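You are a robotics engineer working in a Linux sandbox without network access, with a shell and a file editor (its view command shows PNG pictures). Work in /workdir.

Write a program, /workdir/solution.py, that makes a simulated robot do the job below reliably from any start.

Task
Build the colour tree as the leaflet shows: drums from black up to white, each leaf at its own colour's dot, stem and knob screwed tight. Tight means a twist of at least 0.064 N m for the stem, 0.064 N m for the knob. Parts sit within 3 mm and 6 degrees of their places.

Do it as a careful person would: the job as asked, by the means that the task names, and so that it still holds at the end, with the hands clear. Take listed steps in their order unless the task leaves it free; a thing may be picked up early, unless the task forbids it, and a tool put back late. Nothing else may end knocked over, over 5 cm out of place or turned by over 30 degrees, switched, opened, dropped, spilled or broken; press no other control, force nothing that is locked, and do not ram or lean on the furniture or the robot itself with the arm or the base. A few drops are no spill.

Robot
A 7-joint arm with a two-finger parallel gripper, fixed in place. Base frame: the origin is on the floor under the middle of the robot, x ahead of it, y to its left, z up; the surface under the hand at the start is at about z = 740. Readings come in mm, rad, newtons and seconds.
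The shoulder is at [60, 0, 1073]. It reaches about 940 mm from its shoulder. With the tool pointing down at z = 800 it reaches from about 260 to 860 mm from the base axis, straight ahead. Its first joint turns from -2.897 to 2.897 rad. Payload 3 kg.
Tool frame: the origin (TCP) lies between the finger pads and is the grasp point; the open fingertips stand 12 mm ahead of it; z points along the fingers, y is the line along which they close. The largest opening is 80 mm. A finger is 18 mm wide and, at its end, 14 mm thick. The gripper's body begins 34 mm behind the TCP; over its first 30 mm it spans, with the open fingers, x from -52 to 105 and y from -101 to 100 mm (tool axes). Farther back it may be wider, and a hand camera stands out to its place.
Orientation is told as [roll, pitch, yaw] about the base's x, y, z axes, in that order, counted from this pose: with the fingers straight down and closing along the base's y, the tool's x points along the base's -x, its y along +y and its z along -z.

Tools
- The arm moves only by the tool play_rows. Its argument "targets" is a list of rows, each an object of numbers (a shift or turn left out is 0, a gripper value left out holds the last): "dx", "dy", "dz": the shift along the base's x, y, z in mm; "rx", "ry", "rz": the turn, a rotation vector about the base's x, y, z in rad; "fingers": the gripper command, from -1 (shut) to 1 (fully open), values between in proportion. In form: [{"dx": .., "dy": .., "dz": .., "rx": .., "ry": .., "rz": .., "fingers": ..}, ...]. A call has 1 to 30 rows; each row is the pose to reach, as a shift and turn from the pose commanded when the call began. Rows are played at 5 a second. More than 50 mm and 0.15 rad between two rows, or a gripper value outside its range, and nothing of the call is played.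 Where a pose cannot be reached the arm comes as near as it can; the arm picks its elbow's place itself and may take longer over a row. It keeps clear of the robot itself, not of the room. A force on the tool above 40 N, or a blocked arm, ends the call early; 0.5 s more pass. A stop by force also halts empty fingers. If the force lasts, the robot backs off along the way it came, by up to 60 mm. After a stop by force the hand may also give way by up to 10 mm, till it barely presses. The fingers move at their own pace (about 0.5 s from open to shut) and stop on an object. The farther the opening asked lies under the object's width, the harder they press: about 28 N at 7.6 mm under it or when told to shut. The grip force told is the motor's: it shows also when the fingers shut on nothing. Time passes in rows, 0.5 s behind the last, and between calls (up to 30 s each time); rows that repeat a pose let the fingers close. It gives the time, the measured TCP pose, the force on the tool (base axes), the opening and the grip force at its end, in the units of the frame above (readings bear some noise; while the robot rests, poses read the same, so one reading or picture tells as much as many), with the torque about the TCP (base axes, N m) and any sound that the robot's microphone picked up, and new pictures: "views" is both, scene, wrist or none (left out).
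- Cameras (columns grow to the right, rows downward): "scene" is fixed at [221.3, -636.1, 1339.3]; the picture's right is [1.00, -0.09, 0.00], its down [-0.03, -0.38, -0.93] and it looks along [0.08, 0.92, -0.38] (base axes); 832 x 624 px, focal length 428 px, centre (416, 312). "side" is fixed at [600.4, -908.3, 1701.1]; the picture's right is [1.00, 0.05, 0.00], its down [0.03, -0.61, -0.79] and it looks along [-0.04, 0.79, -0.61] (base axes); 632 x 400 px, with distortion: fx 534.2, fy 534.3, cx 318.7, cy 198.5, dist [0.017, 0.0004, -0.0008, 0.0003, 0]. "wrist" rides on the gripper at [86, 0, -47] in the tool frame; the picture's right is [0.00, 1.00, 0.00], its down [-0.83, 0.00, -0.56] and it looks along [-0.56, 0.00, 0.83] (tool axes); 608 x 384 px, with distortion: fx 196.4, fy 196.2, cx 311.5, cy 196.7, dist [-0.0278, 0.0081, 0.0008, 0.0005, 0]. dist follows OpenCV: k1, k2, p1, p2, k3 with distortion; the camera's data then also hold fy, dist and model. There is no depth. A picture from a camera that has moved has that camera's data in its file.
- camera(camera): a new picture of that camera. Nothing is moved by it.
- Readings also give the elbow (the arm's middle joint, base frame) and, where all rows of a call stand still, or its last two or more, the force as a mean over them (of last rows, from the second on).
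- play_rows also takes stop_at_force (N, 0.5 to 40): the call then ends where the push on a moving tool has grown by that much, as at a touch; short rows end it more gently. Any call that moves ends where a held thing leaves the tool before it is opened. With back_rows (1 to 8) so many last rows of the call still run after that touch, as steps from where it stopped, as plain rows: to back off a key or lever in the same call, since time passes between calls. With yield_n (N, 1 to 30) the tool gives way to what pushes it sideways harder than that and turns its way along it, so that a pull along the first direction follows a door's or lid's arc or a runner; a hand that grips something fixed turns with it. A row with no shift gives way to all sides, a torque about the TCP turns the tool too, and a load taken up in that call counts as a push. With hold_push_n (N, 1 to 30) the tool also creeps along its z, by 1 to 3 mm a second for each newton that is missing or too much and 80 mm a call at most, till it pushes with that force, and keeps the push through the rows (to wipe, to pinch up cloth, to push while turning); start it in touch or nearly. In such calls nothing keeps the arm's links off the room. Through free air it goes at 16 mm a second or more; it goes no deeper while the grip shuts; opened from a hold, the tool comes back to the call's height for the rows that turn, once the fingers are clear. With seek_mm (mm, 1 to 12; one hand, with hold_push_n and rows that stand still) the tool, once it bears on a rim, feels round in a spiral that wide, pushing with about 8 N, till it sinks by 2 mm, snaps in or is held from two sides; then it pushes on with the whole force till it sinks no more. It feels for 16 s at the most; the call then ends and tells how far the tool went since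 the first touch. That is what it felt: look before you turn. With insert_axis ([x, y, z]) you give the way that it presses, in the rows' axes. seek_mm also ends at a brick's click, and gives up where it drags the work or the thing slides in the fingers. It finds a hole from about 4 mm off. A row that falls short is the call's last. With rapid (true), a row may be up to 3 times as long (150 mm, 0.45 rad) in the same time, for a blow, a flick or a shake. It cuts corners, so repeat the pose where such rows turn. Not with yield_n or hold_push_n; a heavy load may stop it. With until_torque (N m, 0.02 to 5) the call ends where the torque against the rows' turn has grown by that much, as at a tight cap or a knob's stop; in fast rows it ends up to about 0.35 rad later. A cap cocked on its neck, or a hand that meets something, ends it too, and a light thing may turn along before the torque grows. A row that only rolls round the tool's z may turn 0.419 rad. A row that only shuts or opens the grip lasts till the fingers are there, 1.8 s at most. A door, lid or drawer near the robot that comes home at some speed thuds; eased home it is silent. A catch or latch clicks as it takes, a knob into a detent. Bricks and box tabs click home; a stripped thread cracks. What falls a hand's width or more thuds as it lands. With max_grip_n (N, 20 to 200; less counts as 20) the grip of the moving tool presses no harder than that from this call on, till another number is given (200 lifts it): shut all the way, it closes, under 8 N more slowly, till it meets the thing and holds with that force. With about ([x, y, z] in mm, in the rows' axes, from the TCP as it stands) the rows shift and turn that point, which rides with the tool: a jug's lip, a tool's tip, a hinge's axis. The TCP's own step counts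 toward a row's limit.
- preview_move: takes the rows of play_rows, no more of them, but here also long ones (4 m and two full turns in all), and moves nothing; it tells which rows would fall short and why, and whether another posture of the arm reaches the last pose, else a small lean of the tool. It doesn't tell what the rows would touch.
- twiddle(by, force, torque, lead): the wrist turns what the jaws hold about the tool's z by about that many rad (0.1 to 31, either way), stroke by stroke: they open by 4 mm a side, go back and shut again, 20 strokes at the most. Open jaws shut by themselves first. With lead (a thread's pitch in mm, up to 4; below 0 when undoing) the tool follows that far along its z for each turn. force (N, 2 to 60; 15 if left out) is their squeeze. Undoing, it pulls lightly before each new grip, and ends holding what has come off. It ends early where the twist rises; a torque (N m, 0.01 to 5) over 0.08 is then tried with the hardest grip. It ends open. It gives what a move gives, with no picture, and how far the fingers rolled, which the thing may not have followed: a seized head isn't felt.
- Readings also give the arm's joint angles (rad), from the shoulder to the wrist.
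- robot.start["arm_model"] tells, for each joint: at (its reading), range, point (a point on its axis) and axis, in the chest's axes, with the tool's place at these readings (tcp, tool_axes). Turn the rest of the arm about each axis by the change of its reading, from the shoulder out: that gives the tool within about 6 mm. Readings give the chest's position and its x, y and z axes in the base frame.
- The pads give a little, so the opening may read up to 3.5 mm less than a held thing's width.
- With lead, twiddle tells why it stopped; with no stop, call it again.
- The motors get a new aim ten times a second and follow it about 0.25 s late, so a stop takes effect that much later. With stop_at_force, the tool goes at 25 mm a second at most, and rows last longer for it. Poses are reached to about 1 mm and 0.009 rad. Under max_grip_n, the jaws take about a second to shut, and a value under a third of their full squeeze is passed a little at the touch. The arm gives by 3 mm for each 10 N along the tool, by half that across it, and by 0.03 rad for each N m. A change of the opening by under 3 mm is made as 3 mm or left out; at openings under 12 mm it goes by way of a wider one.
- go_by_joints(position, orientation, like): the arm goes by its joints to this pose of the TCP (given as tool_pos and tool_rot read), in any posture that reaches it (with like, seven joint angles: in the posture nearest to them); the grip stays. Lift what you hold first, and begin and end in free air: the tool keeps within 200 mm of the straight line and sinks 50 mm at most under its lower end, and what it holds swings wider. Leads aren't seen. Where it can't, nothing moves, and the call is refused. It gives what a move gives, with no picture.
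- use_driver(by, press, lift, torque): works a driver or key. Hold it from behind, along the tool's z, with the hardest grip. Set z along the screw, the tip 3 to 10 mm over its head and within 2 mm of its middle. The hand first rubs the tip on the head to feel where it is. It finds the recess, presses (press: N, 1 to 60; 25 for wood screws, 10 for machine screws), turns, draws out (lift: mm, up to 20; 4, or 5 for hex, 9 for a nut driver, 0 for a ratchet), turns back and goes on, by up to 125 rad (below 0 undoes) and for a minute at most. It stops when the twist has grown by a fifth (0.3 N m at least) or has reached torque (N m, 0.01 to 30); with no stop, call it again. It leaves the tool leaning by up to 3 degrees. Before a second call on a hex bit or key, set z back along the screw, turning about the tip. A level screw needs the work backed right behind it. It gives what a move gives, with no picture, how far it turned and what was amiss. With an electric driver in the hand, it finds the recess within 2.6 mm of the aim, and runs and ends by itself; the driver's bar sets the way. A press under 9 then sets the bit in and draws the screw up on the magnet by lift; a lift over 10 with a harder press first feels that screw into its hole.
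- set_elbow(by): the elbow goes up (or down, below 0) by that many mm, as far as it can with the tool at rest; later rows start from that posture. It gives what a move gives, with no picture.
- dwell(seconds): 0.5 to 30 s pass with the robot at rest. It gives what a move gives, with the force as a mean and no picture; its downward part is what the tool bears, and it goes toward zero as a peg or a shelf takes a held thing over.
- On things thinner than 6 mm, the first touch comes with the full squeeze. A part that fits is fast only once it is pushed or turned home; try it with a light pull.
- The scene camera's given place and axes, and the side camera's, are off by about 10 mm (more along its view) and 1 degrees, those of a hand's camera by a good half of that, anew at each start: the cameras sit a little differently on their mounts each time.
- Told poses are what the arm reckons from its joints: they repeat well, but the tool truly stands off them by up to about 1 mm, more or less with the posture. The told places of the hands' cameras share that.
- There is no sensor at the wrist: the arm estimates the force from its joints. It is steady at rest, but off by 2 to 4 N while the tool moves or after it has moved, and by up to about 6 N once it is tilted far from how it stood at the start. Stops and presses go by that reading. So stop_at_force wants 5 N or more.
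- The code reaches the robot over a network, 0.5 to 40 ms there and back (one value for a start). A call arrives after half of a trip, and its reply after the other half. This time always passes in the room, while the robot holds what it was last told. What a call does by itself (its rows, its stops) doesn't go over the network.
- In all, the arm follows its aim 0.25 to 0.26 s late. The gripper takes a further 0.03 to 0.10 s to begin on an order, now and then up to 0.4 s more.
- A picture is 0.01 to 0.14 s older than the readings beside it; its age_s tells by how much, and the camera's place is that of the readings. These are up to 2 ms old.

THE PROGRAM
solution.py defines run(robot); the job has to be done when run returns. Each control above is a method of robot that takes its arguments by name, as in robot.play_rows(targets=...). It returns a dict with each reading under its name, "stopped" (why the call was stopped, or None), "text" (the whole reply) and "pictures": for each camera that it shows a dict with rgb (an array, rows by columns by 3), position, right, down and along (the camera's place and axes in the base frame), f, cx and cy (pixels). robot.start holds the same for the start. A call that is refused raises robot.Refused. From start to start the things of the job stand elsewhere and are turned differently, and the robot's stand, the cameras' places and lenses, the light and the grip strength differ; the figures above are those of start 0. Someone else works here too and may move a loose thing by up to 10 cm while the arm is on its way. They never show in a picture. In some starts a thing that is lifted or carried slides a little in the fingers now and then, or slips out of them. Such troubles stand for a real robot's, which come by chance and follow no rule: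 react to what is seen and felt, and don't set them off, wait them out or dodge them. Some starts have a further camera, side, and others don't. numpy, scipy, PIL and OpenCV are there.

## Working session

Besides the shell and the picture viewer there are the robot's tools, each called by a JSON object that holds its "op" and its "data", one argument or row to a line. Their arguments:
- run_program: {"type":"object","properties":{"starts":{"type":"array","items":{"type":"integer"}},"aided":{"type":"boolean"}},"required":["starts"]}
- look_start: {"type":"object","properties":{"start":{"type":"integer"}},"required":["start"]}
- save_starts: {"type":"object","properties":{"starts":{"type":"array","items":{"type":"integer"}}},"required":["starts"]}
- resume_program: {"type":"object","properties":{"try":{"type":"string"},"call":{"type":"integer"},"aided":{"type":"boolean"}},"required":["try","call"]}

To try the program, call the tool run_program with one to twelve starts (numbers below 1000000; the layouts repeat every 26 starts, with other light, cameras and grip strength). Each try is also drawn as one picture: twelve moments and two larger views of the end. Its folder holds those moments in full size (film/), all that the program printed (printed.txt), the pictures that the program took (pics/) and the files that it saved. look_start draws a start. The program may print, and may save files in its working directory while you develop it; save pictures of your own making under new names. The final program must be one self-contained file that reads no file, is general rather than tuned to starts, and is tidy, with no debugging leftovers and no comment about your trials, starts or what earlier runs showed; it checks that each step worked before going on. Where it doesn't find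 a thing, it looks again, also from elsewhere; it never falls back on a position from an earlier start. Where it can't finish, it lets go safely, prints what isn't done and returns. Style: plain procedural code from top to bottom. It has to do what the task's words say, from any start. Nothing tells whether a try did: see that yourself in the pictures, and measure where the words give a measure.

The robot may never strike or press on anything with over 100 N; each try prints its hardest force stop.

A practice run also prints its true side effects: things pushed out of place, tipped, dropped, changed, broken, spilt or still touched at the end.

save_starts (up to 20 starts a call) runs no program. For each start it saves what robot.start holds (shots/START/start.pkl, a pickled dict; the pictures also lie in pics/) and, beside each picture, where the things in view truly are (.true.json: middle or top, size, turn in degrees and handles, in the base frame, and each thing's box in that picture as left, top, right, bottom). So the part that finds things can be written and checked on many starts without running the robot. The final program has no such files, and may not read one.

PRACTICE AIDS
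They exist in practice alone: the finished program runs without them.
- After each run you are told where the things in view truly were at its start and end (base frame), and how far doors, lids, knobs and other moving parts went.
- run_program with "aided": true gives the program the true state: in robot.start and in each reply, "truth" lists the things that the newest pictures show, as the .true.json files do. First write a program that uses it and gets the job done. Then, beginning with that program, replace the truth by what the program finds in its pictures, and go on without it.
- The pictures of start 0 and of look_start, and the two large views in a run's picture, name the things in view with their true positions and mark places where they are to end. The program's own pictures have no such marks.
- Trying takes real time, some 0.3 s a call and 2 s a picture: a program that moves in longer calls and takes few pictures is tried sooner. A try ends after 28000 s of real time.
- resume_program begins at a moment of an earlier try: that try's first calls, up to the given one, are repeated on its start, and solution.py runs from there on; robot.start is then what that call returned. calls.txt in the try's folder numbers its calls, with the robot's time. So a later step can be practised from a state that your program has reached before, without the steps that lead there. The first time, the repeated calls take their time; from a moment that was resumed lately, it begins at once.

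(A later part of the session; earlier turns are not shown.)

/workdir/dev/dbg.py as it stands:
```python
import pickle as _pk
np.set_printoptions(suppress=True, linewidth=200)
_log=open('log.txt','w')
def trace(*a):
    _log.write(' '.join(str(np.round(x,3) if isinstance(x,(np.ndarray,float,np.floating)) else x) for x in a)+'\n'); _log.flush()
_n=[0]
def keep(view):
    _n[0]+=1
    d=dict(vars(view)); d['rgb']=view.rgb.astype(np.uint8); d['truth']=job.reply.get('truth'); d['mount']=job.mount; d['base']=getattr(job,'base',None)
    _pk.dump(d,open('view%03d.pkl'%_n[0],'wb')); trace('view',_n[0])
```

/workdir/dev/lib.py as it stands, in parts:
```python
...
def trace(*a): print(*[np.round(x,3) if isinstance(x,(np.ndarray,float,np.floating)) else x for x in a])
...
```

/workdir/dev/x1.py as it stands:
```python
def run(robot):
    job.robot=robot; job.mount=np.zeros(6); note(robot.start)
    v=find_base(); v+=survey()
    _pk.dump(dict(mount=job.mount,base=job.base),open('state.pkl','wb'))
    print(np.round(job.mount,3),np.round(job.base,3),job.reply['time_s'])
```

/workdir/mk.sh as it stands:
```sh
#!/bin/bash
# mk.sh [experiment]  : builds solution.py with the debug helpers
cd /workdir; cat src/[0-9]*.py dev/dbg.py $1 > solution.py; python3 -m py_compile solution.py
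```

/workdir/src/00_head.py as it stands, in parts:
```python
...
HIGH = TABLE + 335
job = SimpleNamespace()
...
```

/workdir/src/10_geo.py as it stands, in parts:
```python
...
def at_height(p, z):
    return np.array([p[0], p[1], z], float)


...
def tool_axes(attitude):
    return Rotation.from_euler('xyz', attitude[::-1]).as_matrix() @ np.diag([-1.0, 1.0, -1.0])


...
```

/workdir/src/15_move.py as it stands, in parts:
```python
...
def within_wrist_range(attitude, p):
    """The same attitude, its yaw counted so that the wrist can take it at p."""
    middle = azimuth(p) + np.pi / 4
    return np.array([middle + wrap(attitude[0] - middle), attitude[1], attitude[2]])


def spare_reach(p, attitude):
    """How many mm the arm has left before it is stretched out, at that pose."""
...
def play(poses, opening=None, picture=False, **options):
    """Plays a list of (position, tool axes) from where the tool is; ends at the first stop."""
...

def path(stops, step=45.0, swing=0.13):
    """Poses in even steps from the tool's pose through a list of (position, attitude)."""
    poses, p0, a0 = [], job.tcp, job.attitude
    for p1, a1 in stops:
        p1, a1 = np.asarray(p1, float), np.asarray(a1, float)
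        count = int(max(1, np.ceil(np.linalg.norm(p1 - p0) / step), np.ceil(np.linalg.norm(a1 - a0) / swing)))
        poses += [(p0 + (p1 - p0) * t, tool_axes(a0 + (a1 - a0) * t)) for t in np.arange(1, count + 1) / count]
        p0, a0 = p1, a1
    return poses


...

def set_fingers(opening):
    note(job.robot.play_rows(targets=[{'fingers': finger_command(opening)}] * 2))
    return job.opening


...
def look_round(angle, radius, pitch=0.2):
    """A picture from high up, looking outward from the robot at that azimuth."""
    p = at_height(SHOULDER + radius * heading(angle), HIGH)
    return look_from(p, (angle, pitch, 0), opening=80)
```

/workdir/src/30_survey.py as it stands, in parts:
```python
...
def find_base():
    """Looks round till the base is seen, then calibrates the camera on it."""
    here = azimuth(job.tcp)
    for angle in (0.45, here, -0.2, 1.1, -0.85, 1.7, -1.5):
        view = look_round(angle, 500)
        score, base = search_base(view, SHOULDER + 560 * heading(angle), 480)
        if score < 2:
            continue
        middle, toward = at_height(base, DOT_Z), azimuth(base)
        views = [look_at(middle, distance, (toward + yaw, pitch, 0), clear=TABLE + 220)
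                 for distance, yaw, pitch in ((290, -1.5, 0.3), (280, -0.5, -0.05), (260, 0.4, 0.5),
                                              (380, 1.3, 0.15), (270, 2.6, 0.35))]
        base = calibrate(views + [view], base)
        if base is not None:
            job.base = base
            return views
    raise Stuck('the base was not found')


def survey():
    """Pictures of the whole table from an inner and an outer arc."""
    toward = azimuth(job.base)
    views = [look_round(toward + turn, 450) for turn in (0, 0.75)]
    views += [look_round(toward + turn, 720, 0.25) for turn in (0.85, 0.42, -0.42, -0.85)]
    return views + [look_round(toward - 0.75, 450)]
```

View /workdir/v/a.png

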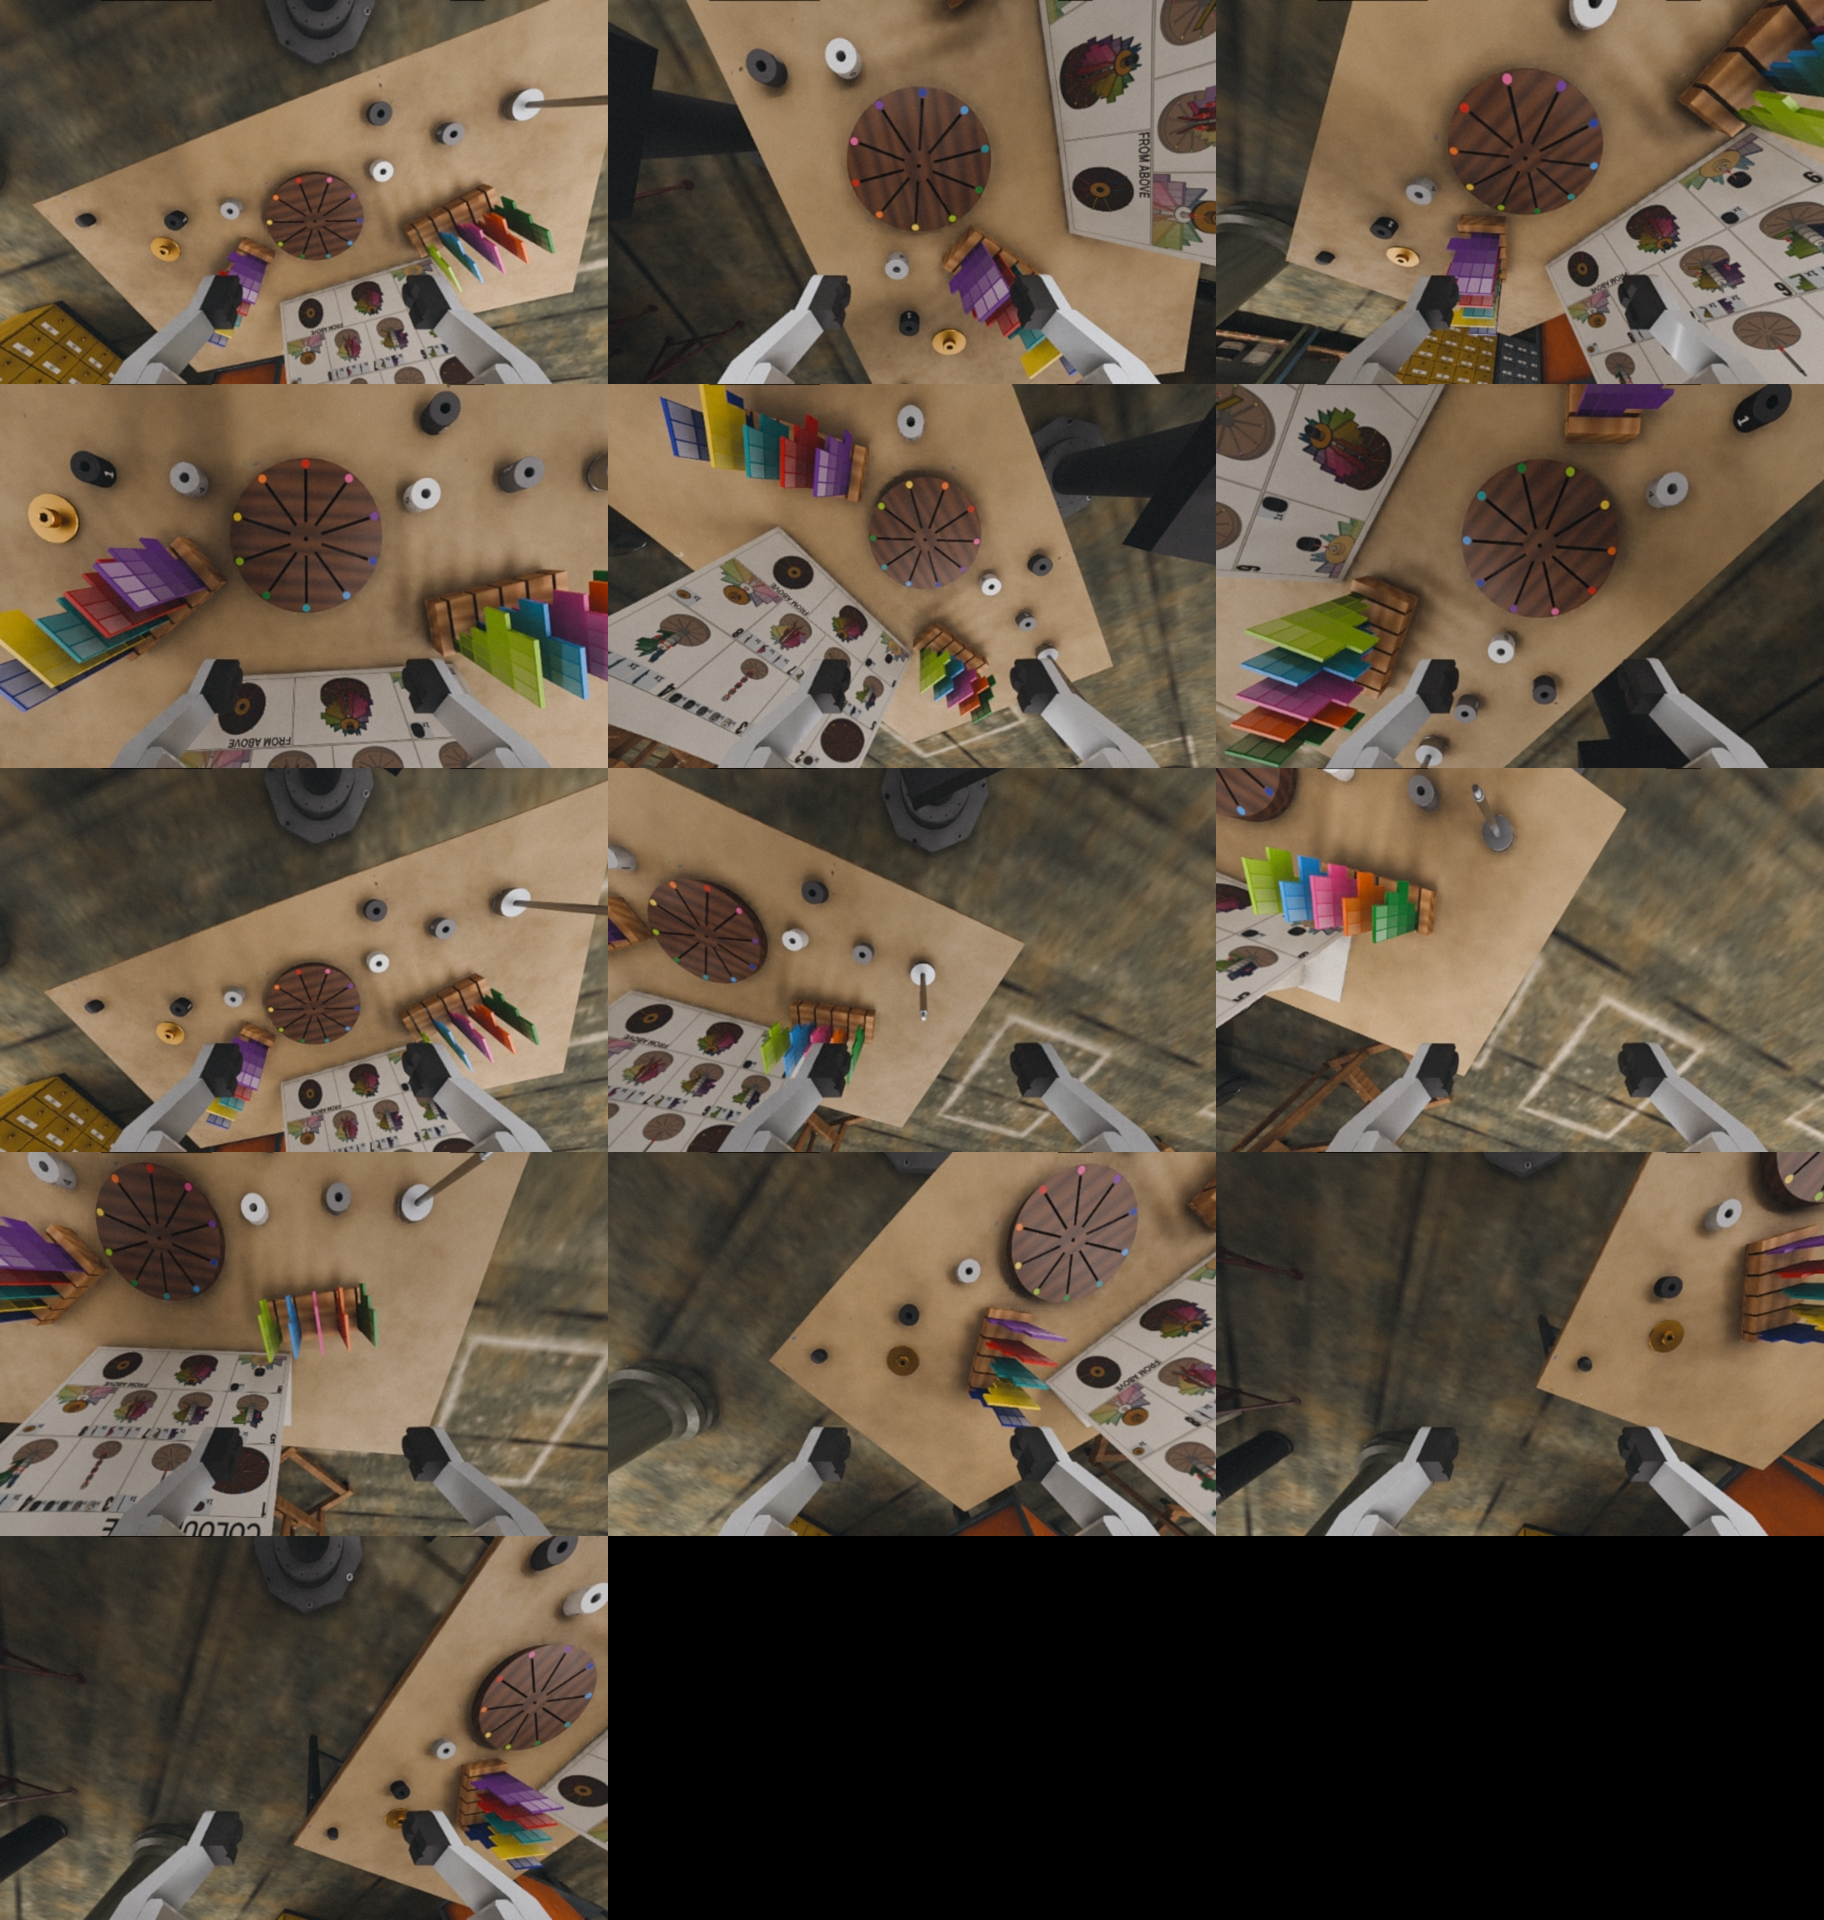

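```bash
cd /workdir; cut -c1-400 runs/009_start19/calls.txt | head -30; cat runs/009_start0/log.txt | grep play
```

```text
1 3.4 s play_rows
2 8.4 s play_rows
3 11.2 s play_rows
4 13.6 s play_rows
5 16.3 s play_rows
6 19.4 s play_rows
7 26.9 s play_rows
8 29.5 s play_rows
9 32.5 s play_rows
10 34.8 s play_rows
11 39.3 s play_rows
12 42.0 s play_rows
13 45.5 s play_rows
play [ 510.2  217.4 1074.5] [0.452 0.202 0.002] err [-0.024 -0.083 -0.5  ] F [-0.9, 1.6, -1.3] 80.2 q7 -0.002  t 2.0
play [574.1 235.8 983.2] [-1.002  0.3    0.002] err [0.083 0.042 0.508] F [-0.8, 1.6, -1.4] 80.2 q7 1.126  t 7.1
play [519.2 269.8 974. ] [ 0.005 -0.052 -0.009] err [-0.303  0.253 -0.232] F [-0.1, 0.0, -2.0] 80.2 q7 0.567  t 9.9
play [602.  331.6 940.6] [0.899 0.501 0.   ] err [ 0.272 -0.463  0.088] F [1.8, 0.5, -0.6] 80.2 q7 -0.272  t 12.8
play [ 555.3  255.4 1073.4] [1.801 0.148 0.002] err [-0.338  0.27  -0.113] F [-0.9, 1.1, -1.3] 80.2 q7 -1.213  t 15.6
play [500.2 271.8 961.1] [3.102 0.351 0.004] err [-0.075  0.11   0.667] F [-1.6, -1.2, -1.7] 80.2 q7 -2.114  t 18.8
play [ 454.3  216.7 1074.1] [ 0.501  0.201 -0.002] err [ 0.163 -0.455 -0.9  ] F [-0.2, 0.6, -1.3] 80.2 q7 -0.028  t 26.1
play [ 200.3  427.7 1075.1] [ 1.259  0.194 -0.002] err [-0.064  0.151  0.1  ] F [-0.1, -0.3, -2.0] 80.2 q7 -0.099  t 28.7
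play [ 215.3  700.2 1075. ] [1.347 0.251 0.005] err [ 0.133 -2.881  0.   ] F [0.2, 1.0, -1.0] 80.2 q7 0.087  t 31.1
play [ 492.3  571.7 1073.9] [ 0.921  0.255 -0.003] err [-1.835 -2.692 -1.1  ] F [-0.4, -1.4, -2.7] 80.2 q7 0.051  t 34.0
play [ 774.5   67.3 1075.9] [ 0.096  0.244 -0.002] err [-2.986  7.19   0.9  ] F [-1.5, -1.0, -2.4] 80.2 q7 0.007  t 37.7
play [ 735.4 -242.8 1074.3] [-0.342  0.246 -0.002] err [-1.829  1.661 -0.7  ] F [-0.2, 3.7, 0.6] 80.2 q7 0.026  t 40.9
play [ 724.2 -236.5 1074.6] [-0.34   0.254  0.005] err [ 227.793 -126.731   -0.4  ] F [-0.7, 1.2, -0.5] 80.2 q7 0.005  t 42.0
```

```bash
cd /workdir; python3 - <<'EOF'
import re
s=open('src/15_move.py').read()
a=s.index('def path('); b=s.index('def set_fingers')
s=s[:a]+'''def path(p, attitude, step, swing):
    """Poses in even steps from the tool's pose to another; shorter ones with the arm stretched."""
    shift, turn = np.asarray(p, float) - job.tcp, np.asarray(attitude, float) - job.attitude
    count = max(1, np.ceil(np.linalg.norm(shift) / step), np.ceil(np.linalg.norm(turn) / swing))
    poses, t = [], 0.0
    while t < 1 - 1e-6:
        spare = spare_reach(job.tcp + shift * t, job.attitude + turn * t)
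        t = min(1.0, t + np.clip(spare / 60, min(1.0, 8 / step), 1) / count)
        poses.append((job.tcp + shift * t, tool_axes(job.attitude + turn * t)))
    return poses


def move(p, attitude=None, step=45.0, swing=0.13, rest=0, **options):
    """Goes straight to a pose and rests there for so many rows; tells why it was stopped, if it was."""
    attitude = job.attitude if attitude is None else np.asarray(attitude, float)
    for _ in range(4):
        poses = path(p, attitude, step, swing)
        stopped = play(poses + poses[-1:] * rest, **options)
        if stopped or (np.linalg.norm(job.tcp - p) < 4 and np.linalg.norm(job.attitude - attitude) < 0.03):
            return stopped
        trace('short', job.reply['text'])
        step, swing = step / 2, swing / 2
    return 'out of reach'


def travel(p, attitude, clear=HIGH, **options):
    """Goes to a pose by way of the height clear, where nothing stands in the way."""
    attitude = within_wrist_range(attitude, p)
    stopped = None
    if job.tcp[2] < clear - 5:
        stopped = move(at_height(job.tcp, clear))
    if p[2] < clear - 5:
        stopped = stopped or move(at_height(p, clear), attitude)
    return stopped or move(p, attitude, rest=2, **options)


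'''+s[b:]
open('src/15_move.py','w').write(s)
s=open('src/30_survey.py').read()
a=s.index('    views = [look_round(toward + turn, 450)')
s=s[:a]+'''    stations = ((0.55, 430), (0.62, 690), (0.3, 690), (-0.3, 690), (-0.62, 690), (-0.55, 430))
    return [look_round(toward + turn, radius, 0.12) for turn, radius in stations]


'''
s=s.replace("return views\n","return views + [view]\n")
open('src/30_survey.py','w').write(s)
EOF
./mk.sh dev/x1.py
```

```text
(no output)
```

{"op": "run_program", "data": {
  "starts": [26,28,33,35,38,39,40,43,47,50,51,56],
  "aided": true
}}

```text
start 26: the program ran to its end; ended at 41 s after 16 calls; force stops 0; side effects: none; picture: runs/010_start26/film.png
truly, at the start (base frame, mm): red colour leaf middle [773.0, 121.0, 813.0], turned -143.0 degrees; orange colour leaf middle [426.0, 558.0, 813.0], turned -152.0 degrees; yellow colour leaf middle [819.0, 60.0, 813.0], turned -143.0 degrees; lime colour leaf middle [480.0, 458.0, 813.0], turned -152.0 degrees; green colour leaf middle [408.0, 592.0, 813.0], turned -152.0 degrees; teal colour leaf middle [803.0, 95.0, 813.0], turned -143.0 degrees; light blue colour leaf middle [462.0, 491.0, 813.0], turned -152.0 degrees; dark blue colour leaf middle [842.0, 30.0, 813.0], turned -143.0 degrees; purple colour leaf middle [750.0, 151.0, 813.0], turned -143.0 degrees; pink colour leaf middle [444.0, 525.0, 813.0], turned -152.0 degrees; black drum middle [708.0, 22.0, 752.0], turned 30.0 degrees; dark grey drum middle [358.0, 266.0, 752.0], turned 98.0 degrees; mid grey drum middle [198.0, 544.0, 752.0], turned 73.0 degrees; pale grey drum middle [604.0, 108.0, 752.0], turned -38.0 degrees; white drum middle [214.0, 369.0, 752.0], turned -86.0 degrees; crown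 disc middle [930.0, -105.0, 747.0], turned 153.0 degrees
truly, at the end (base frame, mm): red colour leaf middle [773.0, 121.0, 813.0], turned -143.0 degrees; orange colour leaf middle [426.0, 558.0, 813.0], turned -152.0 degrees; yellow colour leaf middle [819.0, 60.0, 813.0], turned -143.0 degrees; lime colour leaf middle [480.0, 458.0, 813.0], turned -152.0 degrees; green colour leaf middle [408.0, 592.0, 813.0], turned -152.0 degrees; teal colour leaf middle [803.0, 95.0, 813.0], turned -143.0 degrees; light blue colour leaf middle [462.0, 491.0, 813.0], turned -152.0 degrees; dark blue colour leaf middle [842.0, 30.0, 813.0], turned -143.0 degrees; purple colour leaf middle [750.0, 151.0, 813.0], turned -143.0 degrees; pink colour leaf middle [444.0, 525.0, 813.0], turned -152.0 degrees; black drum middle [708.0, 22.0, 752.0], turned 30.0 degrees; dark grey drum middle [358.0, 266.0, 752.0], turned 98.0 degrees; mid grey drum middle [198.0, 544.0, 752.0], turned 73.0 degrees; pale grey drum middle [604.0, 108.0, 752.0], turned -38.0 degrees; white drum middle [214.0, 369.0, 752.0], turned -86.0 degrees; crown disc middle [930.0, -105.0, 747.0], turned 153.0 degrees
[-4.995  1.13   4.794  0.006 -0.001 -0.005] [558.505 277.617   0.16 ] 41.3

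start 28: the program ran to its end; ended at 39 s after 15 calls; force stops 0; side effects: none; picture: runs/010_start28/film.png
truly, at the start (base frame, mm): red colour leaf middle [716.0, 222.0, 813.0], turned -150.0 degrees; orange colour leaf middle [262.0, 461.0, 813.0], turned -133.0 degrees; yellow colour leaf middle [754.0, 156.0, 813.0], turned -150.0 degrees; lime colour leaf middle [346.0, 383.0, 813.0], turned -133.0 degrees; green colour leaf middle [234.0, 487.0, 813.0], turned -133.0 degrees; teal colour leaf middle [742.0, 193.0, 813.0], turned -150.0 degrees; light blue colour leaf middle [318.0, 409.0, 813.0], turned -133.0 degrees; dark blue colour leaf middle [773.0, 123.0, 813.0], turned -150.0 degrees; purple colour leaf middle [697.0, 254.0, 813.0], turned -150.0 degrees; pink colour leaf middle [290.0, 435.0, 813.0], turned -133.0 degrees; black drum middle [511.0, 37.0, 752.0], turned -38.0 degrees; dark grey drum middle [321.0, 177.0, 752.0], turned 140.0 degrees; mid grey drum middle [117.0, 377.0, 752.0], turned -70.0 degrees; pale grey drum middle [631.0, 122.0, 752.0], turned -35.0 degrees; white drum middle [236.0, 348.0, 752.0], turned -178.0 degrees; crown disc middle [798.0, -126.0, 747.0], turned 60.0 degrees
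truly, at the end (base frame, mm): red colour leaf middle [716.0, 222.0, 813.0], turned -150.0 degrees; orange colour leaf middle [262.0, 461.0, 813.0], turned -133.0 degrees; yellow colour leaf middle [754.0, 156.0, 813.0], turned -150.0 degrees; lime colour leaf middle [346.0, 383.0, 813.0], turned -133.0 degrees; green colour leaf middle [234.0, 487.0, 813.0], turned -133.0 degrees; teal colour leaf middle [742.0, 193.0, 813.0], turned -150.0 degrees; light blue colour leaf middle [318.0, 409.0, 813.0], turned -133.0 degrees; dark blue colour leaf middle [773.0, 123.0, 813.0], turned -150.0 degrees; purple colour leaf middle [697.0, 254.0, 813.0], turned -150.0 degrees; pink colour leaf middle [290.0, 435.0, 813.0], turned -133.0 degrees; black drum middle [511.0, 37.0, 752.0], turned -38.0 degrees; dark grey drum middle [321.0, 177.0, 752.0], turned 140.0 degrees; mid grey drum middle [117.0, 377.0, 752.0], turned -70.0 degrees; pale grey drum middle [631.0, 122.0, 752.0], turned -35.0 degrees; white drum middle [236.0, 348.0, 752.0], turned -178.0 degrees; crown disc middle [798.0, -126.0, 747.0], turned 60.0 degrees
[-4.48  -0.095 15.874 -0.006 -0.004  0.001] [487.033 273.509   0.154] 38.6

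start 33: the program ran to its end; ended at 44 s after 18 calls; force stops 0; side effects: none; picture: runs/010_start33/film.png
truly, at the start (base frame, mm): red colour leaf middle [786.0, 225.0, 813.0], turned -138.0 degrees; orange colour leaf middle [438.0, 682.0, 813.0], turned -148.0 degrees; yellow colour leaf middle [836.0, 168.0, 813.0], turned -138.0 degrees; lime colour leaf middle [498.0, 585.0, 813.0], turned -148.0 degrees; green colour leaf middle [418.0, 714.0, 813.0], turned -148.0 degrees; teal colour leaf middle [817.0, 202.0, 813.0], turned -138.0 degrees; light blue colour leaf middle [478.0, 618.0, 813.0], turned -148.0 degrees; dark blue colour leaf middle [862.0, 140.0, 813.0], turned -138.0 degrees; purple colour leaf middle [761.0, 254.0, 813.0], turned -138.0 degrees; pink colour leaf middle [458.0, 650.0, 813.0], turned -148.0 degrees; black drum middle [644.0, 101.0, 752.0], turned 104.0 degrees; dark grey drum middle [407.0, 312.0, 752.0], turned -163.0 degrees; mid grey drum middle [214.0, 617.0, 752.0], turned -115.0 degrees; pale grey drum middle [689.0, 195.0, 752.0], turned 3.0 degrees; white drum middle [388.0, 515.0, 752.0], turned -13.0 degrees; crown disc middle [760.0, 70.0, 747.0], turned -162.0 degrees
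truly, at the end (base frame, mm): red colour leaf middle [786.0, 225.0, 813.0], turned -138.0 degrees; orange colour leaf middle [438.0, 682.0, 813.0], turned -148.0 degrees; yellow colour leaf middle [836.0, 168.0, 813.0], turned -138.0 degrees; lime colour leaf middle [498.0, 585.0, 813.0], turned -148.0 degrees; green colour leaf middle [418.0, 714.0, 813.0], turned -148.0 degrees; teal colour leaf middle [817.0, 202.0, 813.0], turned -138.0 degrees; light blue colour leaf middle [478.0, 618.0, 813.0], turned -148.0 degrees; dark blue colour leaf middle [862.0, 140.0, 813.0], turned -138.0 degrees; purple colour leaf middle [761.0, 254.0, 813.0], turned -138.0 degrees; pink colour leaf middle [458.0, 650.0, 813.0], turned -148.0 degrees; black drum middle [644.0, 101.0, 752.0], turned 104.0 degrees; dark grey drum middle [407.0, 312.0, 752.0], turned -163.0 degrees; mid grey drum middle [214.0, 617.0, 752.0], turned -115.0 degrees; pale grey drum middle [689.0, 195.0, 752.0], turned 3.0 degrees; white drum middle [388.0, 515.0, 752.0], turned -13.0 degrees; crown disc middle [760.0, 70.0, 747.0], turned -162.0 degrees
[ 2.504  2.386  2.535  0.002 -0.003  0.012] [593.628 382.913   0.158] 44.5

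start 35: the program ran to its end; ended at 44 s after 17 calls; force stops 0; side effects: none; picture: runs/010_start35/film.png
truly, at the start (base frame, mm): red colour leaf middle [796.0, 224.0, 813.0], turned -114.0 degrees; orange colour leaf middle [474.0, 605.0, 813.0], turned -106.0 degrees; yellow colour leaf middle [866.0, 193.0, 813.0], turned -114.0 degrees; lime colour leaf middle [583.0, 573.0, 813.0], turned -106.0 degrees; green colour leaf middle [437.0, 616.0, 813.0], turned -106.0 degrees; teal colour leaf middle [834.0, 216.0, 813.0], turned -114.0 degrees; light blue colour leaf middle [547.0, 584.0, 813.0], turned -106.0 degrees; dark blue colour leaf middle [900.0, 177.0, 813.0], turned -114.0 degrees; purple colour leaf middle [762.0, 240.0, 813.0], turned -114.0 degrees; pink colour leaf middle [510.0, 594.0, 813.0], turned -106.0 degrees; black drum middle [638.0, 112.0, 752.0], turned -136.0 degrees; dark grey drum middle [463.0, 455.0, 752.0], turned -98.0 degrees; mid grey drum middle [349.0, 442.0, 752.0], turned -98.0 degrees; pale grey drum middle [535.0, 141.0, 752.0], turned -173.0 degrees; white drum middle [426.0, 331.0, 752.0], turned -80.0 degrees; crown disc middle [726.0, 13.0, 747.0], turned -20.0 degrees
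truly, at the end (base frame, mm): red colour leaf middle [796.0, 224.0, 813.0], turned -114.0 degrees; orange colour leaf middle [474.0, 605.0, 813.0], turned -106.0 degrees; yellow colour leaf middle [866.0, 193.0, 813.0], turned -114.0 degrees; lime colour leaf middle [583.0, 573.0, 813.0], turned -106.0 degrees; green colour leaf middle [437.0, 616.0, 813.0], turned -106.0 degrees; teal colour leaf middle [834.0, 216.0, 813.0], turned -114.0 degrees; light blue colour leaf middle [547.0, 584.0, 813.0], turned -106.0 degrees; dark blue colour leaf middle [900.0, 177.0, 813.0], turned -114.0 degrees; purple colour leaf middle [762.0, 240.0, 813.0], turned -114.0 degrees; pink colour leaf middle [510.0, 594.0, 813.0], turned -106.0 degrees; black drum middle [638.0, 112.0, 752.0], turned -136.0 degrees; dark grey drum middle [463.0, 455.0, 752.0], turned -98.0 degrees; mid grey drum middle [349.0, 442.0, 752.0], turned -98.0 degrees; pale grey drum middle [535.0, 141.0, 752.0], turned -173.0 degrees; white drum middle [426.0, 331.0, 752.0], turned -80.0 degrees; crown disc middle [726.0, 13.0, 747.0], turned -20.0 degrees
[ 1.153 -2.403  7.839 -0.002 -0.004  0.001] [628.898 344.507   0.158] 43.8

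start 38: the program ran to its end; ended at 39 s after 16 calls; force stops 0; side effects: none; picture: runs/010_start38/film.png
truly, at the start (base frame, mm): red colour leaf middle [658.0, 238.0, 813.0], turned -106.0 degrees; orange colour leaf middle [314.0, 546.0, 813.0], turned -126.0 degrees; yellow colour leaf middle [731.0, 217.0, 813.0], turned -106.0 degrees; lime colour leaf middle [406.0, 480.0, 813.0], turned -126.0 degrees; green colour leaf middle [283.0, 568.0, 813.0], turned -126.0 degrees; teal colour leaf middle [697.0, 236.0, 813.0], turned -106.0 degrees; light blue colour leaf middle [376.0, 502.0, 813.0], turned -126.0 degrees; dark blue colour leaf middle [768.0, 207.0, 813.0], turned -106.0 degrees; purple colour leaf middle [622.0, 248.0, 813.0], turned -106.0 degrees; pink colour leaf middle [345.0, 524.0, 813.0], turned -126.0 degrees; black drum middle [443.0, 123.0, 752.0], turned 119.0 degrees; dark grey drum middle [303.0, 273.0, 752.0], turned -58.0 degrees; mid grey drum middle [123.0, 542.0, 752.0], turned 126.0 degrees; pale grey drum middle [546.0, 144.0, 752.0], turned -149.0 degrees; white drum middle [215.0, 407.0, 752.0], turned 39.0 degrees; crown disc middle [660.0, 48.0, 747.0], turned -8.0 degrees
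truly, at the end (base frame, mm): red colour leaf middle [658.0, 238.0, 813.0], turned -106.0 degrees; orange colour leaf middle [314.0, 546.0, 813.0], turned -126.0 degrees; yellow colour leaf middle [731.0, 217.0, 813.0], turned -106.0 degrees; lime colour leaf middle [406.0, 480.0, 813.0], turned -126.0 degrees; green colour leaf middle [283.0, 568.0, 813.0], turned -126.0 degrees; teal colour leaf middle [697.0, 236.0, 813.0], turned -106.0 degrees; light blue colour leaf middle [376.0, 502.0, 813.0], turned -126.0 degrees; dark blue colour leaf middle [768.0, 207.0, 813.0], turned -106.0 degrees; purple colour leaf middle [622.0, 248.0, 813.0], turned -106.0 degrees; pink colour leaf middle [345.0, 524.0, 813.0], turned -126.0 degrees; black drum middle [443.0, 123.0, 752.0], turned 119.0 degrees; dark grey drum middle [303.0, 273.0, 752.0], turned -58.0 degrees; mid grey drum middle [123.0, 542.0, 752.0], turned 126.0 degrees; pale grey drum middle [546.0, 144.0, 752.0], turned -149.0 degrees; white drum middle [215.0, 407.0, 752.0], turned 39.0 degrees; crown disc middle [660.0, 48.0, 747.0], turned -8.0 degrees
[ 1.782  1.33  -6.129  0.004 -0.014  0.002] [489.338 346.789   0.156] 39.4

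start 39: the program ran to its end; ended at 40 s after 15 calls; force stops 0; side effects: none; picture: runs/010_start39/film.png
truly, at the start (base frame, mm): red colour leaf middle [612.0, 340.0, 813.0], turned -123.0 degrees; orange colour leaf middle [235.0, 713.0, 813.0], turned -126.0 degrees; yellow colour leaf middle [676.0, 298.0, 813.0], turned -123.0 degrees; lime colour leaf middle [328.0, 646.0, 813.0], turned -126.0 degrees; green colour leaf middle [204.0, 735.0, 813.0], turned -126.0 degrees; teal colour leaf middle [649.0, 326.0, 813.0], turned -123.0 degrees; light blue colour leaf middle [297.0, 668.0, 813.0], turned -126.0 degrees; dark blue colour leaf middle [708.0, 277.0, 813.0], turned -123.0 degrees; purple colour leaf middle [581.0, 361.0, 813.0], turned -123.0 degrees; pink colour leaf middle [266.0, 691.0, 813.0], turned -126.0 degrees; black drum middle [464.0, 180.0, 752.0], turned -25.0 degrees; dark grey drum middle [207.0, 387.0, 752.0], turned 102.0 degrees; mid grey drum middle [111.0, 694.0, 752.0], turned 12.0 degrees; pale grey drum middle [464.0, 284.0, 752.0], turned -180.0 degrees; white drum middle [115.0, 474.0, 752.0], turned 101.0 degrees; crown disc middle [536.0, 110.0, 747.0], turned -123.0 degrees
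truly, at the end (base frame, mm): red colour leaf middle [612.0, 340.0, 813.0], turned -123.0 degrees; orange colour leaf middle [235.0, 713.0, 813.0], turned -126.0 degrees; yellow colour leaf middle [676.0, 298.0, 813.0], turned -123.0 degrees; lime colour leaf middle [328.0, 646.0, 813.0], turned -126.0 degrees; green colour leaf middle [204.0, 735.0, 813.0], turned -126.0 degrees; teal colour leaf middle [649.0, 326.0, 813.0], turned -123.0 degrees; light blue colour leaf middle [297.0, 668.0, 813.0], turned -126.0 degrees; dark blue colour leaf middle [708.0, 277.0, 813.0], turned -123.0 degrees; purple colour leaf middle [581.0, 361.0, 813.0], turned -123.0 degrees; pink colour leaf middle [266.0, 691.0, 813.0], turned -126.0 degrees; black drum middle [464.0, 180.0, 752.0], turned -25.0 degrees; dark grey drum middle [207.0, 387.0, 752.0], turned 102.0 degrees; mid grey drum middle [111.0, 694.0, 752.0], turned 12.0 degrees; pale grey drum middle [464.0, 284.0, 752.0], turned -180.0 degrees; white drum middle [115.0, 474.0, 752.0], turned 101.0 degrees; crown disc middle [536.0, 110.0, 747.0], turned -123.0 degrees
[ 7.774  4.584 17.239  0.002 -0.001  0.003] [381.795 451.81    0.157] 40.4

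start 40: the program ran to its end; ended at 40 s after 16 calls; force stops 0; side effects: none; picture: runs/010_start40/film.png
truly, at the start (base frame, mm): red colour leaf middle [765.0, 102.0, 813.0], turned -166.0 degrees; orange colour leaf middle [316.0, 432.0, 813.0], turned -108.0 degrees; yellow colour leaf middle [783.0, 28.0, 813.0], turned -166.0 degrees; lime colour leaf middle [424.0, 396.0, 813.0], turned -108.0 degrees; green colour leaf middle [280.0, 444.0, 813.0], turned -108.0 degrees; teal colour leaf middle [782.0, 67.0, 813.0], turned -166.0 degrees; light blue colour leaf middle [388.0, 408.0, 813.0], turned -108.0 degrees; dark blue colour leaf middle [792.0, -9.0, 813.0], turned -166.0 degrees; purple colour leaf middle [756.0, 139.0, 813.0], turned -166.0 degrees; pink colour leaf middle [352.0, 420.0, 813.0], turned -108.0 degrees; black drum middle [565.0, -49.0, 752.0], turned 136.0 degrees; dark grey drum middle [335.0, 257.0, 752.0], turned -37.0 degrees; mid grey drum middle [162.0, 424.0, 752.0], turned 113.0 degrees; pale grey drum middle [607.0, 46.0, 752.0], turned 142.0 degrees; white drum middle [252.0, 314.0, 752.0], turned 23.0 degrees; crown disc middle [675.0, -135.0, 747.0], turned 82.0 degrees
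truly, at the end (base frame, mm): red colour leaf middle [765.0, 102.0, 813.0], turned -166.0 degrees; orange colour leaf middle [316.0, 432.0, 813.0], turned -108.0 degrees; yellow colour leaf middle [783.0, 28.0, 813.0], turned -166.0 degrees; lime colour leaf middle [424.0, 396.0, 813.0], turned -108.0 degrees; green colour leaf middle [280.0, 444.0, 813.0], turned -108.0 degrees; teal colour leaf middle [782.0, 67.0, 813.0], turned -166.0 degrees; light blue colour leaf middle [388.0, 408.0, 813.0], turned -108.0 degrees; dark blue colour leaf middle [792.0, -9.0, 813.0], turned -166.0 degrees; purple colour leaf middle [756.0, 139.0, 813.0], turned -166.0 degrees; pink colour leaf middle [352.0, 420.0, 813.0], turned -108.0 degrees; black drum middle [565.0, -49.0, 752.0], turned 136.0 degrees; dark grey drum middle [335.0, 257.0, 752.0], turned -37.0 degrees; mid grey drum middle [162.0, 424.0, 752.0], turned 113.0 degrees; pale grey drum middle [607.0, 46.0, 752.0], turned 142.0 degrees; white drum middle [252.0, 314.0, 752.0], turned 23.0 degrees; crown disc middle [675.0, -135.0, 747.0], turned 82.0 degrees
[  1.21   -1.484 -16.411  -0.002   0.012  -0.01 ] [522.949 239.086   0.156] 40.2

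start 43: the program ran to its end; ended at 40 s after 16 calls; force stops 0; side effects: none; picture: runs/010_start43/film.png
truly, at the start (base frame, mm): red colour leaf middle [809.0, 52.0, 813.0], turned -105.0 degrees; orange colour leaf middle [410.0, 376.0, 813.0], turned -139.0 degrees; yellow colour leaf middle [882.0, 32.0, 813.0], turned -105.0 degrees; lime colour leaf middle [485.0, 291.0, 813.0], turned -139.0 degrees; green colour leaf middle [385.0, 405.0, 813.0], turned -139.0 degrees; teal colour leaf middle [848.0, 50.0, 813.0], turned -105.0 degrees; light blue colour leaf middle [460.0, 319.0, 813.0], turned -139.0 degrees; dark blue colour leaf middle [919.0, 22.0, 813.0], turned -105.0 degrees; purple colour leaf middle [772.0, 62.0, 813.0], turned -105.0 degrees; pink colour leaf middle [435.0, 348.0, 813.0], turned -139.0 degrees; black drum middle [621.0, -144.0, 752.0], turned 5.0 degrees; dark grey drum middle [410.0, 132.0, 752.0], turned -177.0 degrees; mid grey drum middle [215.0, 408.0, 752.0], turned 110.0 degrees; pale grey drum middle [558.0, -35.0, 752.0], turned 66.0 degrees; white drum middle [371.0, 220.0, 752.0], turned -102.0 degrees; crown disc middle [690.0, -35.0, 747.0], turned 126.0 degrees
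truly, at the end (base frame, mm): red colour leaf middle [809.0, 52.0, 813.0], turned -105.0 degrees; orange colour leaf middle [410.0, 376.0, 813.0], turned -139.0 degrees; yellow colour leaf middle [882.0, 32.0, 813.0], turned -105.0 degrees; lime colour leaf middle [485.0, 291.0, 813.0], turned -139.0 degrees; green colour leaf middle [385.0, 405.0, 813.0], turned -139.0 degrees; teal colour leaf middle [848.0, 50.0, 813.0], turned -105.0 degrees; light blue colour leaf middle [460.0, 319.0, 813.0], turned -139.0 degrees; dark blue colour leaf middle [919.0, 22.0, 813.0], turned -105.0 degrees; purple colour leaf middle [772.0, 62.0, 813.0], turned -105.0 degrees; pink colour leaf middle [435.0, 348.0, 813.0], turned -139.0 degrees; black drum middle [621.0, -144.0, 752.0], turned 5.0 degrees; dark grey drum middle [410.0, 132.0, 752.0], turned -177.0 degrees; mid grey drum middle [215.0, 408.0, 752.0], turned 110.0 degrees; pale grey drum middle [558.0, -35.0, 752.0], turned 66.0 degrees; white drum middle [371.0, 220.0, 752.0], turned -102.0 degrees; crown disc middle [690.0, -35.0, 747.0], turned 126.0 degrees
[-1.776  1.834 -3.713 -0.014  0.002  0.017] [595.617 169.96    0.155] 40.3

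start 47: the program ran to its end; ended at 41 s after 16 calls; force stops 0; side effects: none; picture: runs/010_start47/film.png
truly, at the start (base frame, mm): red colour leaf middle [703.0, 232.0, 813.0], turned -102.0 degrees; orange colour leaf middle [385.0, 607.0, 813.0], turned -100.0 degrees; yellow colour leaf middle [777.0, 216.0, 813.0], turned -102.0 degrees; lime colour leaf middle [497.0, 587.0, 813.0], turned -100.0 degrees; green colour leaf middle [348.0, 614.0, 813.0], turned -100.0 degrees; teal colour leaf middle [742.0, 232.0, 813.0], turned -102.0 degrees; light blue colour leaf middle [460.0, 594.0, 813.0], turned -100.0 degrees; dark blue colour leaf middle [815.0, 208.0, 813.0], turned -102.0 degrees; purple colour leaf middle [666.0, 240.0, 813.0], turned -102.0 degrees; pink colour leaf middle [423.0, 600.0, 813.0], turned -100.0 degrees; black drum middle [605.0, 42.0, 752.0], turned -111.0 degrees; dark grey drum middle [267.0, 487.0, 752.0], turned -6.0 degrees; mid grey drum middle [166.0, 534.0, 752.0], turned -28.0 degrees; pale grey drum middle [514.0, 172.0, 752.0], turned 9.0 degrees; white drum middle [296.0, 414.0, 752.0], turned 137.0 degrees; crown disc middle [926.0, 100.0, 747.0], turned 123.0 degrees
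truly, at the end (base frame, mm): red colour leaf middle [703.0, 232.0, 813.0], turned -102.0 degrees; orange colour leaf middle [385.0, 607.0, 813.0], turned -100.0 degrees; yellow colour leaf middle [777.0, 216.0, 813.0], turned -102.0 degrees; lime colour leaf middle [497.0, 587.0, 813.0], turned -100.0 degrees; green colour leaf middle [348.0, 614.0, 813.0], turned -100.0 degrees; teal colour leaf middle [742.0, 232.0, 813.0], turned -102.0 degrees; light blue colour leaf middle [460.0, 594.0, 813.0], turned -100.0 degrees; dark blue colour leaf middle [815.0, 208.0, 813.0], turned -102.0 degrees; purple colour leaf middle [666.0, 240.0, 813.0], turned -102.0 degrees; pink colour leaf middle [423.0, 600.0, 813.0], turned -100.0 degrees; black drum middle [605.0, 42.0, 752.0], turned -111.0 degrees; dark grey drum middle [267.0, 487.0, 752.0], turned -6.0 degrees; mid grey drum middle [166.0, 534.0, 752.0], turned -28.0 degrees; pale grey drum middle [514.0, 172.0, 752.0], turned 9.0 degrees; white drum middle [296.0, 414.0, 752.0], turned 137.0 degrees; crown disc middle [926.0, 100.0, 747.0], turned 123.0 degrees
[ 3.804 -2.206 -3.203 -0.001  0.003 -0.002] [524.482 381.358   0.158] 41.4

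start 50: the program ran to its end; ended at 45 s after 18 calls; force stops 0; side effects: none; picture: runs/010_start50/film.png
truly, at the start (base frame, mm): red colour leaf middle [831.0, 118.0, 813.0], turned -117.0 degrees; orange colour leaf middle [505.0, 492.0, 813.0], turned -135.0 degrees; yellow colour leaf middle [898.0, 84.0, 813.0], turned -117.0 degrees; lime colour leaf middle [586.0, 411.0, 813.0], turned -135.0 degrees; green colour leaf middle [478.0, 519.0, 813.0], turned -135.0 degrees; teal colour leaf middle [868.0, 109.0, 813.0], turned -117.0 degrees; light blue colour leaf middle [559.0, 438.0, 813.0], turned -135.0 degrees; dark blue colour leaf middle [932.0, 66.0, 813.0], turned -117.0 degrees; purple colour leaf middle [797.0, 136.0, 813.0], turned -117.0 degrees; pink colour leaf middle [532.0, 465.0, 813.0], turned -135.0 degrees; black drum middle [629.0, 42.0, 752.0], turned 69.0 degrees; dark grey drum middle [427.0, 253.0, 752.0], turned 5.0 degrees; mid grey drum middle [274.0, 357.0, 752.0], turned -97.0 degrees; pale grey drum middle [713.0, 5.0, 752.0], turned 85.0 degrees; white drum middle [418.0, 356.0, 752.0], turned 60.0 degrees; crown disc middle [875.0, -130.0, 747.0], turned 146.0 degrees
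truly, at the end (base frame, mm): red colour leaf middle [831.0, 118.0, 813.0], turned -117.0 degrees; orange colour leaf middle [505.0, 492.0, 813.0], turned -135.0 degrees; yellow colour leaf middle [898.0, 84.0, 813.0], turned -117.0 degrees; lime colour leaf middle [586.0, 411.0, 813.0], turned -135.0 degrees; green colour leaf middle [478.0, 519.0, 813.0], turned -135.0 degrees; teal colour leaf middle [868.0, 109.0, 813.0], turned -117.0 degrees; light blue colour leaf middle [559.0, 438.0, 813.0], turned -135.0 degrees; dark blue colour leaf middle [932.0, 66.0, 813.0], turned -117.0 degrees; purple colour leaf middle [797.0, 136.0, 813.0], turned -117.0 degrees; pink colour leaf middle [532.0, 465.0, 813.0], turned -135.0 degrees; black drum middle [629.0, 42.0, 752.0], turned 69.0 degrees; dark grey drum middle [427.0, 253.0, 752.0], turned 5.0 degrees; mid grey drum middle [274.0, 357.0, 752.0], turned -97.0 degrees; pale grey drum middle [713.0, 5.0, 752.0], turned 85.0 degrees; white drum middle [418.0, 356.0, 752.0], turned 60.0 degrees; crown disc middle [875.0, -130.0, 747.0], turned 146.0 degrees
[ 0.673 -1.852 -0.278  0.003 -0.004 -0.005] [664.519 241.906   0.161] 45.2

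start 51: the program ran to its end; ended at 41 s after 16 calls; force stops 0; side effects: none; picture: runs/010_start51/film.png
truly, at the start (base frame, mm): red colour leaf middle [665.0, -335.0, 813.0], turned -171.0 degrees; orange colour leaf middle [609.0, 140.0, 813.0], turned 150.0 degrees; yellow colour leaf middle [677.0, -410.0, 813.0], turned -171.0 degrees; lime colour leaf middle [552.0, 41.0, 813.0], turned 150.0 degrees; green colour leaf middle [628.0, 173.0, 813.0], turned 150.0 degrees; teal colour leaf middle [679.0, -371.0, 813.0], turned -171.0 degrees; light blue colour leaf middle [571.0, 74.0, 813.0], turned 150.0 degrees; dark blue colour leaf middle [683.0, -447.0, 813.0], turned -171.0 degrees; purple colour leaf middle [659.0, -297.0, 813.0], turned -171.0 degrees; pink colour leaf middle [590.0, 107.0, 813.0], turned 150.0 degrees; black drum middle [500.0, -389.0, 752.0], turned -153.0 degrees; dark grey drum middle [412.0, -9.0, 752.0], turned -174.0 degrees; mid grey drum middle [474.0, 270.0, 752.0], turned 4.0 degrees; pale grey drum middle [569.0, -305.0, 752.0], turned -40.0 degrees; white drum middle [414.0, 114.0, 752.0], turned 108.0 degrees; crown disc middle [416.0, -375.0, 747.0], turned 92.0 degrees
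truly, at the end (base frame, mm): red colour leaf middle [665.0, -335.0, 813.0], turned -171.0 degrees; orange colour leaf middle [609.0, 140.0, 813.0], turned 150.0 degrees; yellow colour leaf middle [677.0, -410.0, 813.0], turned -171.0 degrees; lime colour leaf middle [552.0, 41.0, 813.0], turned 150.0 degrees; green colour leaf middle [628.0, 173.0, 813.0], turned 150.0 degrees; teal colour leaf middle [679.0, -371.0, 813.0], turned -171.0 degrees; light blue colour leaf middle [571.0, 74.0, 813.0], turned 150.0 degrees; dark blue colour leaf middle [683.0, -447.0, 813.0], turned -171.0 degrees; purple colour leaf middle [659.0, -297.0, 813.0], turned -171.0 degrees; pink colour leaf middle [590.0, 107.0, 813.0], turned 150.0 degrees; black drum middle [500.0, -389.0, 752.0], turned -153.0 degrees; dark grey drum middle [412.0, -9.0, 752.0], turned -174.0 degrees; mid grey drum middle [474.0, 270.0, 752.0], turned 4.0 degrees; pale grey drum middle [569.0, -305.0, 752.0], turned -40.0 degrees; white drum middle [414.0, 114.0, 752.0], turned 108.0 degrees; crown disc middle [416.0, -375.0, 747.0], turned 92.0 degrees
[-1.507 -3.011  1.335 -0.011  0.006 -0.002] [ 591.3   -149.764    5.655] 41.0

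start 56: the program ran to its end; ended at 40 s after 16 calls; force stops 0; side effects: none; picture: runs/010_start56/film.png
truly, at the start (base frame, mm): red colour leaf middle [703.0, 142.0, 813.0], turned -118.0 degrees; orange colour leaf middle [355.0, 472.0, 813.0], turned -141.0 degrees; yellow colour leaf middle [770.0, 107.0, 813.0], turned -117.0 degrees; lime colour leaf middle [427.0, 384.0, 813.0], turned -141.0 degrees; green colour leaf middle [331.0, 502.0, 813.0], turned -141.0 degrees; teal colour leaf middle [741.0, 132.0, 813.0], turned -118.0 degrees; light blue colour leaf middle [403.0, 413.0, 813.0], turned -141.0 degrees; dark blue colour leaf middle [804.0, 89.0, 813.0], turned -118.0 degrees; purple colour leaf middle [669.0, 159.0, 813.0], turned -118.0 degrees; pink colour leaf middle [379.0, 443.0, 813.0], turned -141.0 degrees; black drum middle [550.0, -26.0, 752.0], turned -173.0 degrees; dark grey drum middle [290.0, 326.0, 752.0], turned -131.0 degrees; mid grey drum middle [225.0, 350.0, 752.0], turned -33.0 degrees; pale grey drum middle [474.0, 28.0, 752.0], turned -138.0 degrees; white drum middle [317.0, 178.0, 752.0], turned 76.0 degrees; crown disc middle [681.0, -156.0, 747.0], turned -158.0 degrees
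truly, at the end (base frame, mm): red colour leaf middle [703.0, 142.0, 813.0], turned -118.0 degrees; orange colour leaf middle [355.0, 472.0, 813.0], turned -141.0 degrees; yellow colour leaf middle [770.0, 107.0, 813.0], turned -117.0 degrees; lime colour leaf middle [427.0, 384.0, 813.0], turned -141.0 degrees; green colour leaf middle [331.0, 502.0, 813.0], turned -141.0 degrees; teal colour leaf middle [741.0, 132.0, 813.0], turned -118.0 degrees; light blue colour leaf middle [403.0, 413.0, 813.0], turned -141.0 degrees; dark blue colour leaf middle [804.0, 89.0, 813.0], turned -118.0 degrees; purple colour leaf middle [669.0, 159.0, 813.0], turned -118.0 degrees; pink colour leaf middle [379.0, 443.0, 813.0], turned -141.0 degrees; black drum middle [550.0, -26.0, 752.0], turned -173.0 degrees; dark grey drum middle [290.0, 326.0, 752.0], turned -131.0 degrees; mid grey drum middle [225.0, 350.0, 752.0], turned -33.0 degrees; pale grey drum middle [474.0, 28.0, 752.0], turned -138.0 degrees; white drum middle [317.0, 178.0, 752.0], turned 76.0 degrees; crown disc middle [681.0, -156.0, 747.0], turned -158.0 degrees
[-1.173  1.014  1.935 -0.006 -0.009  0.004] [524.715 240.392   0.151] 40.2
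```

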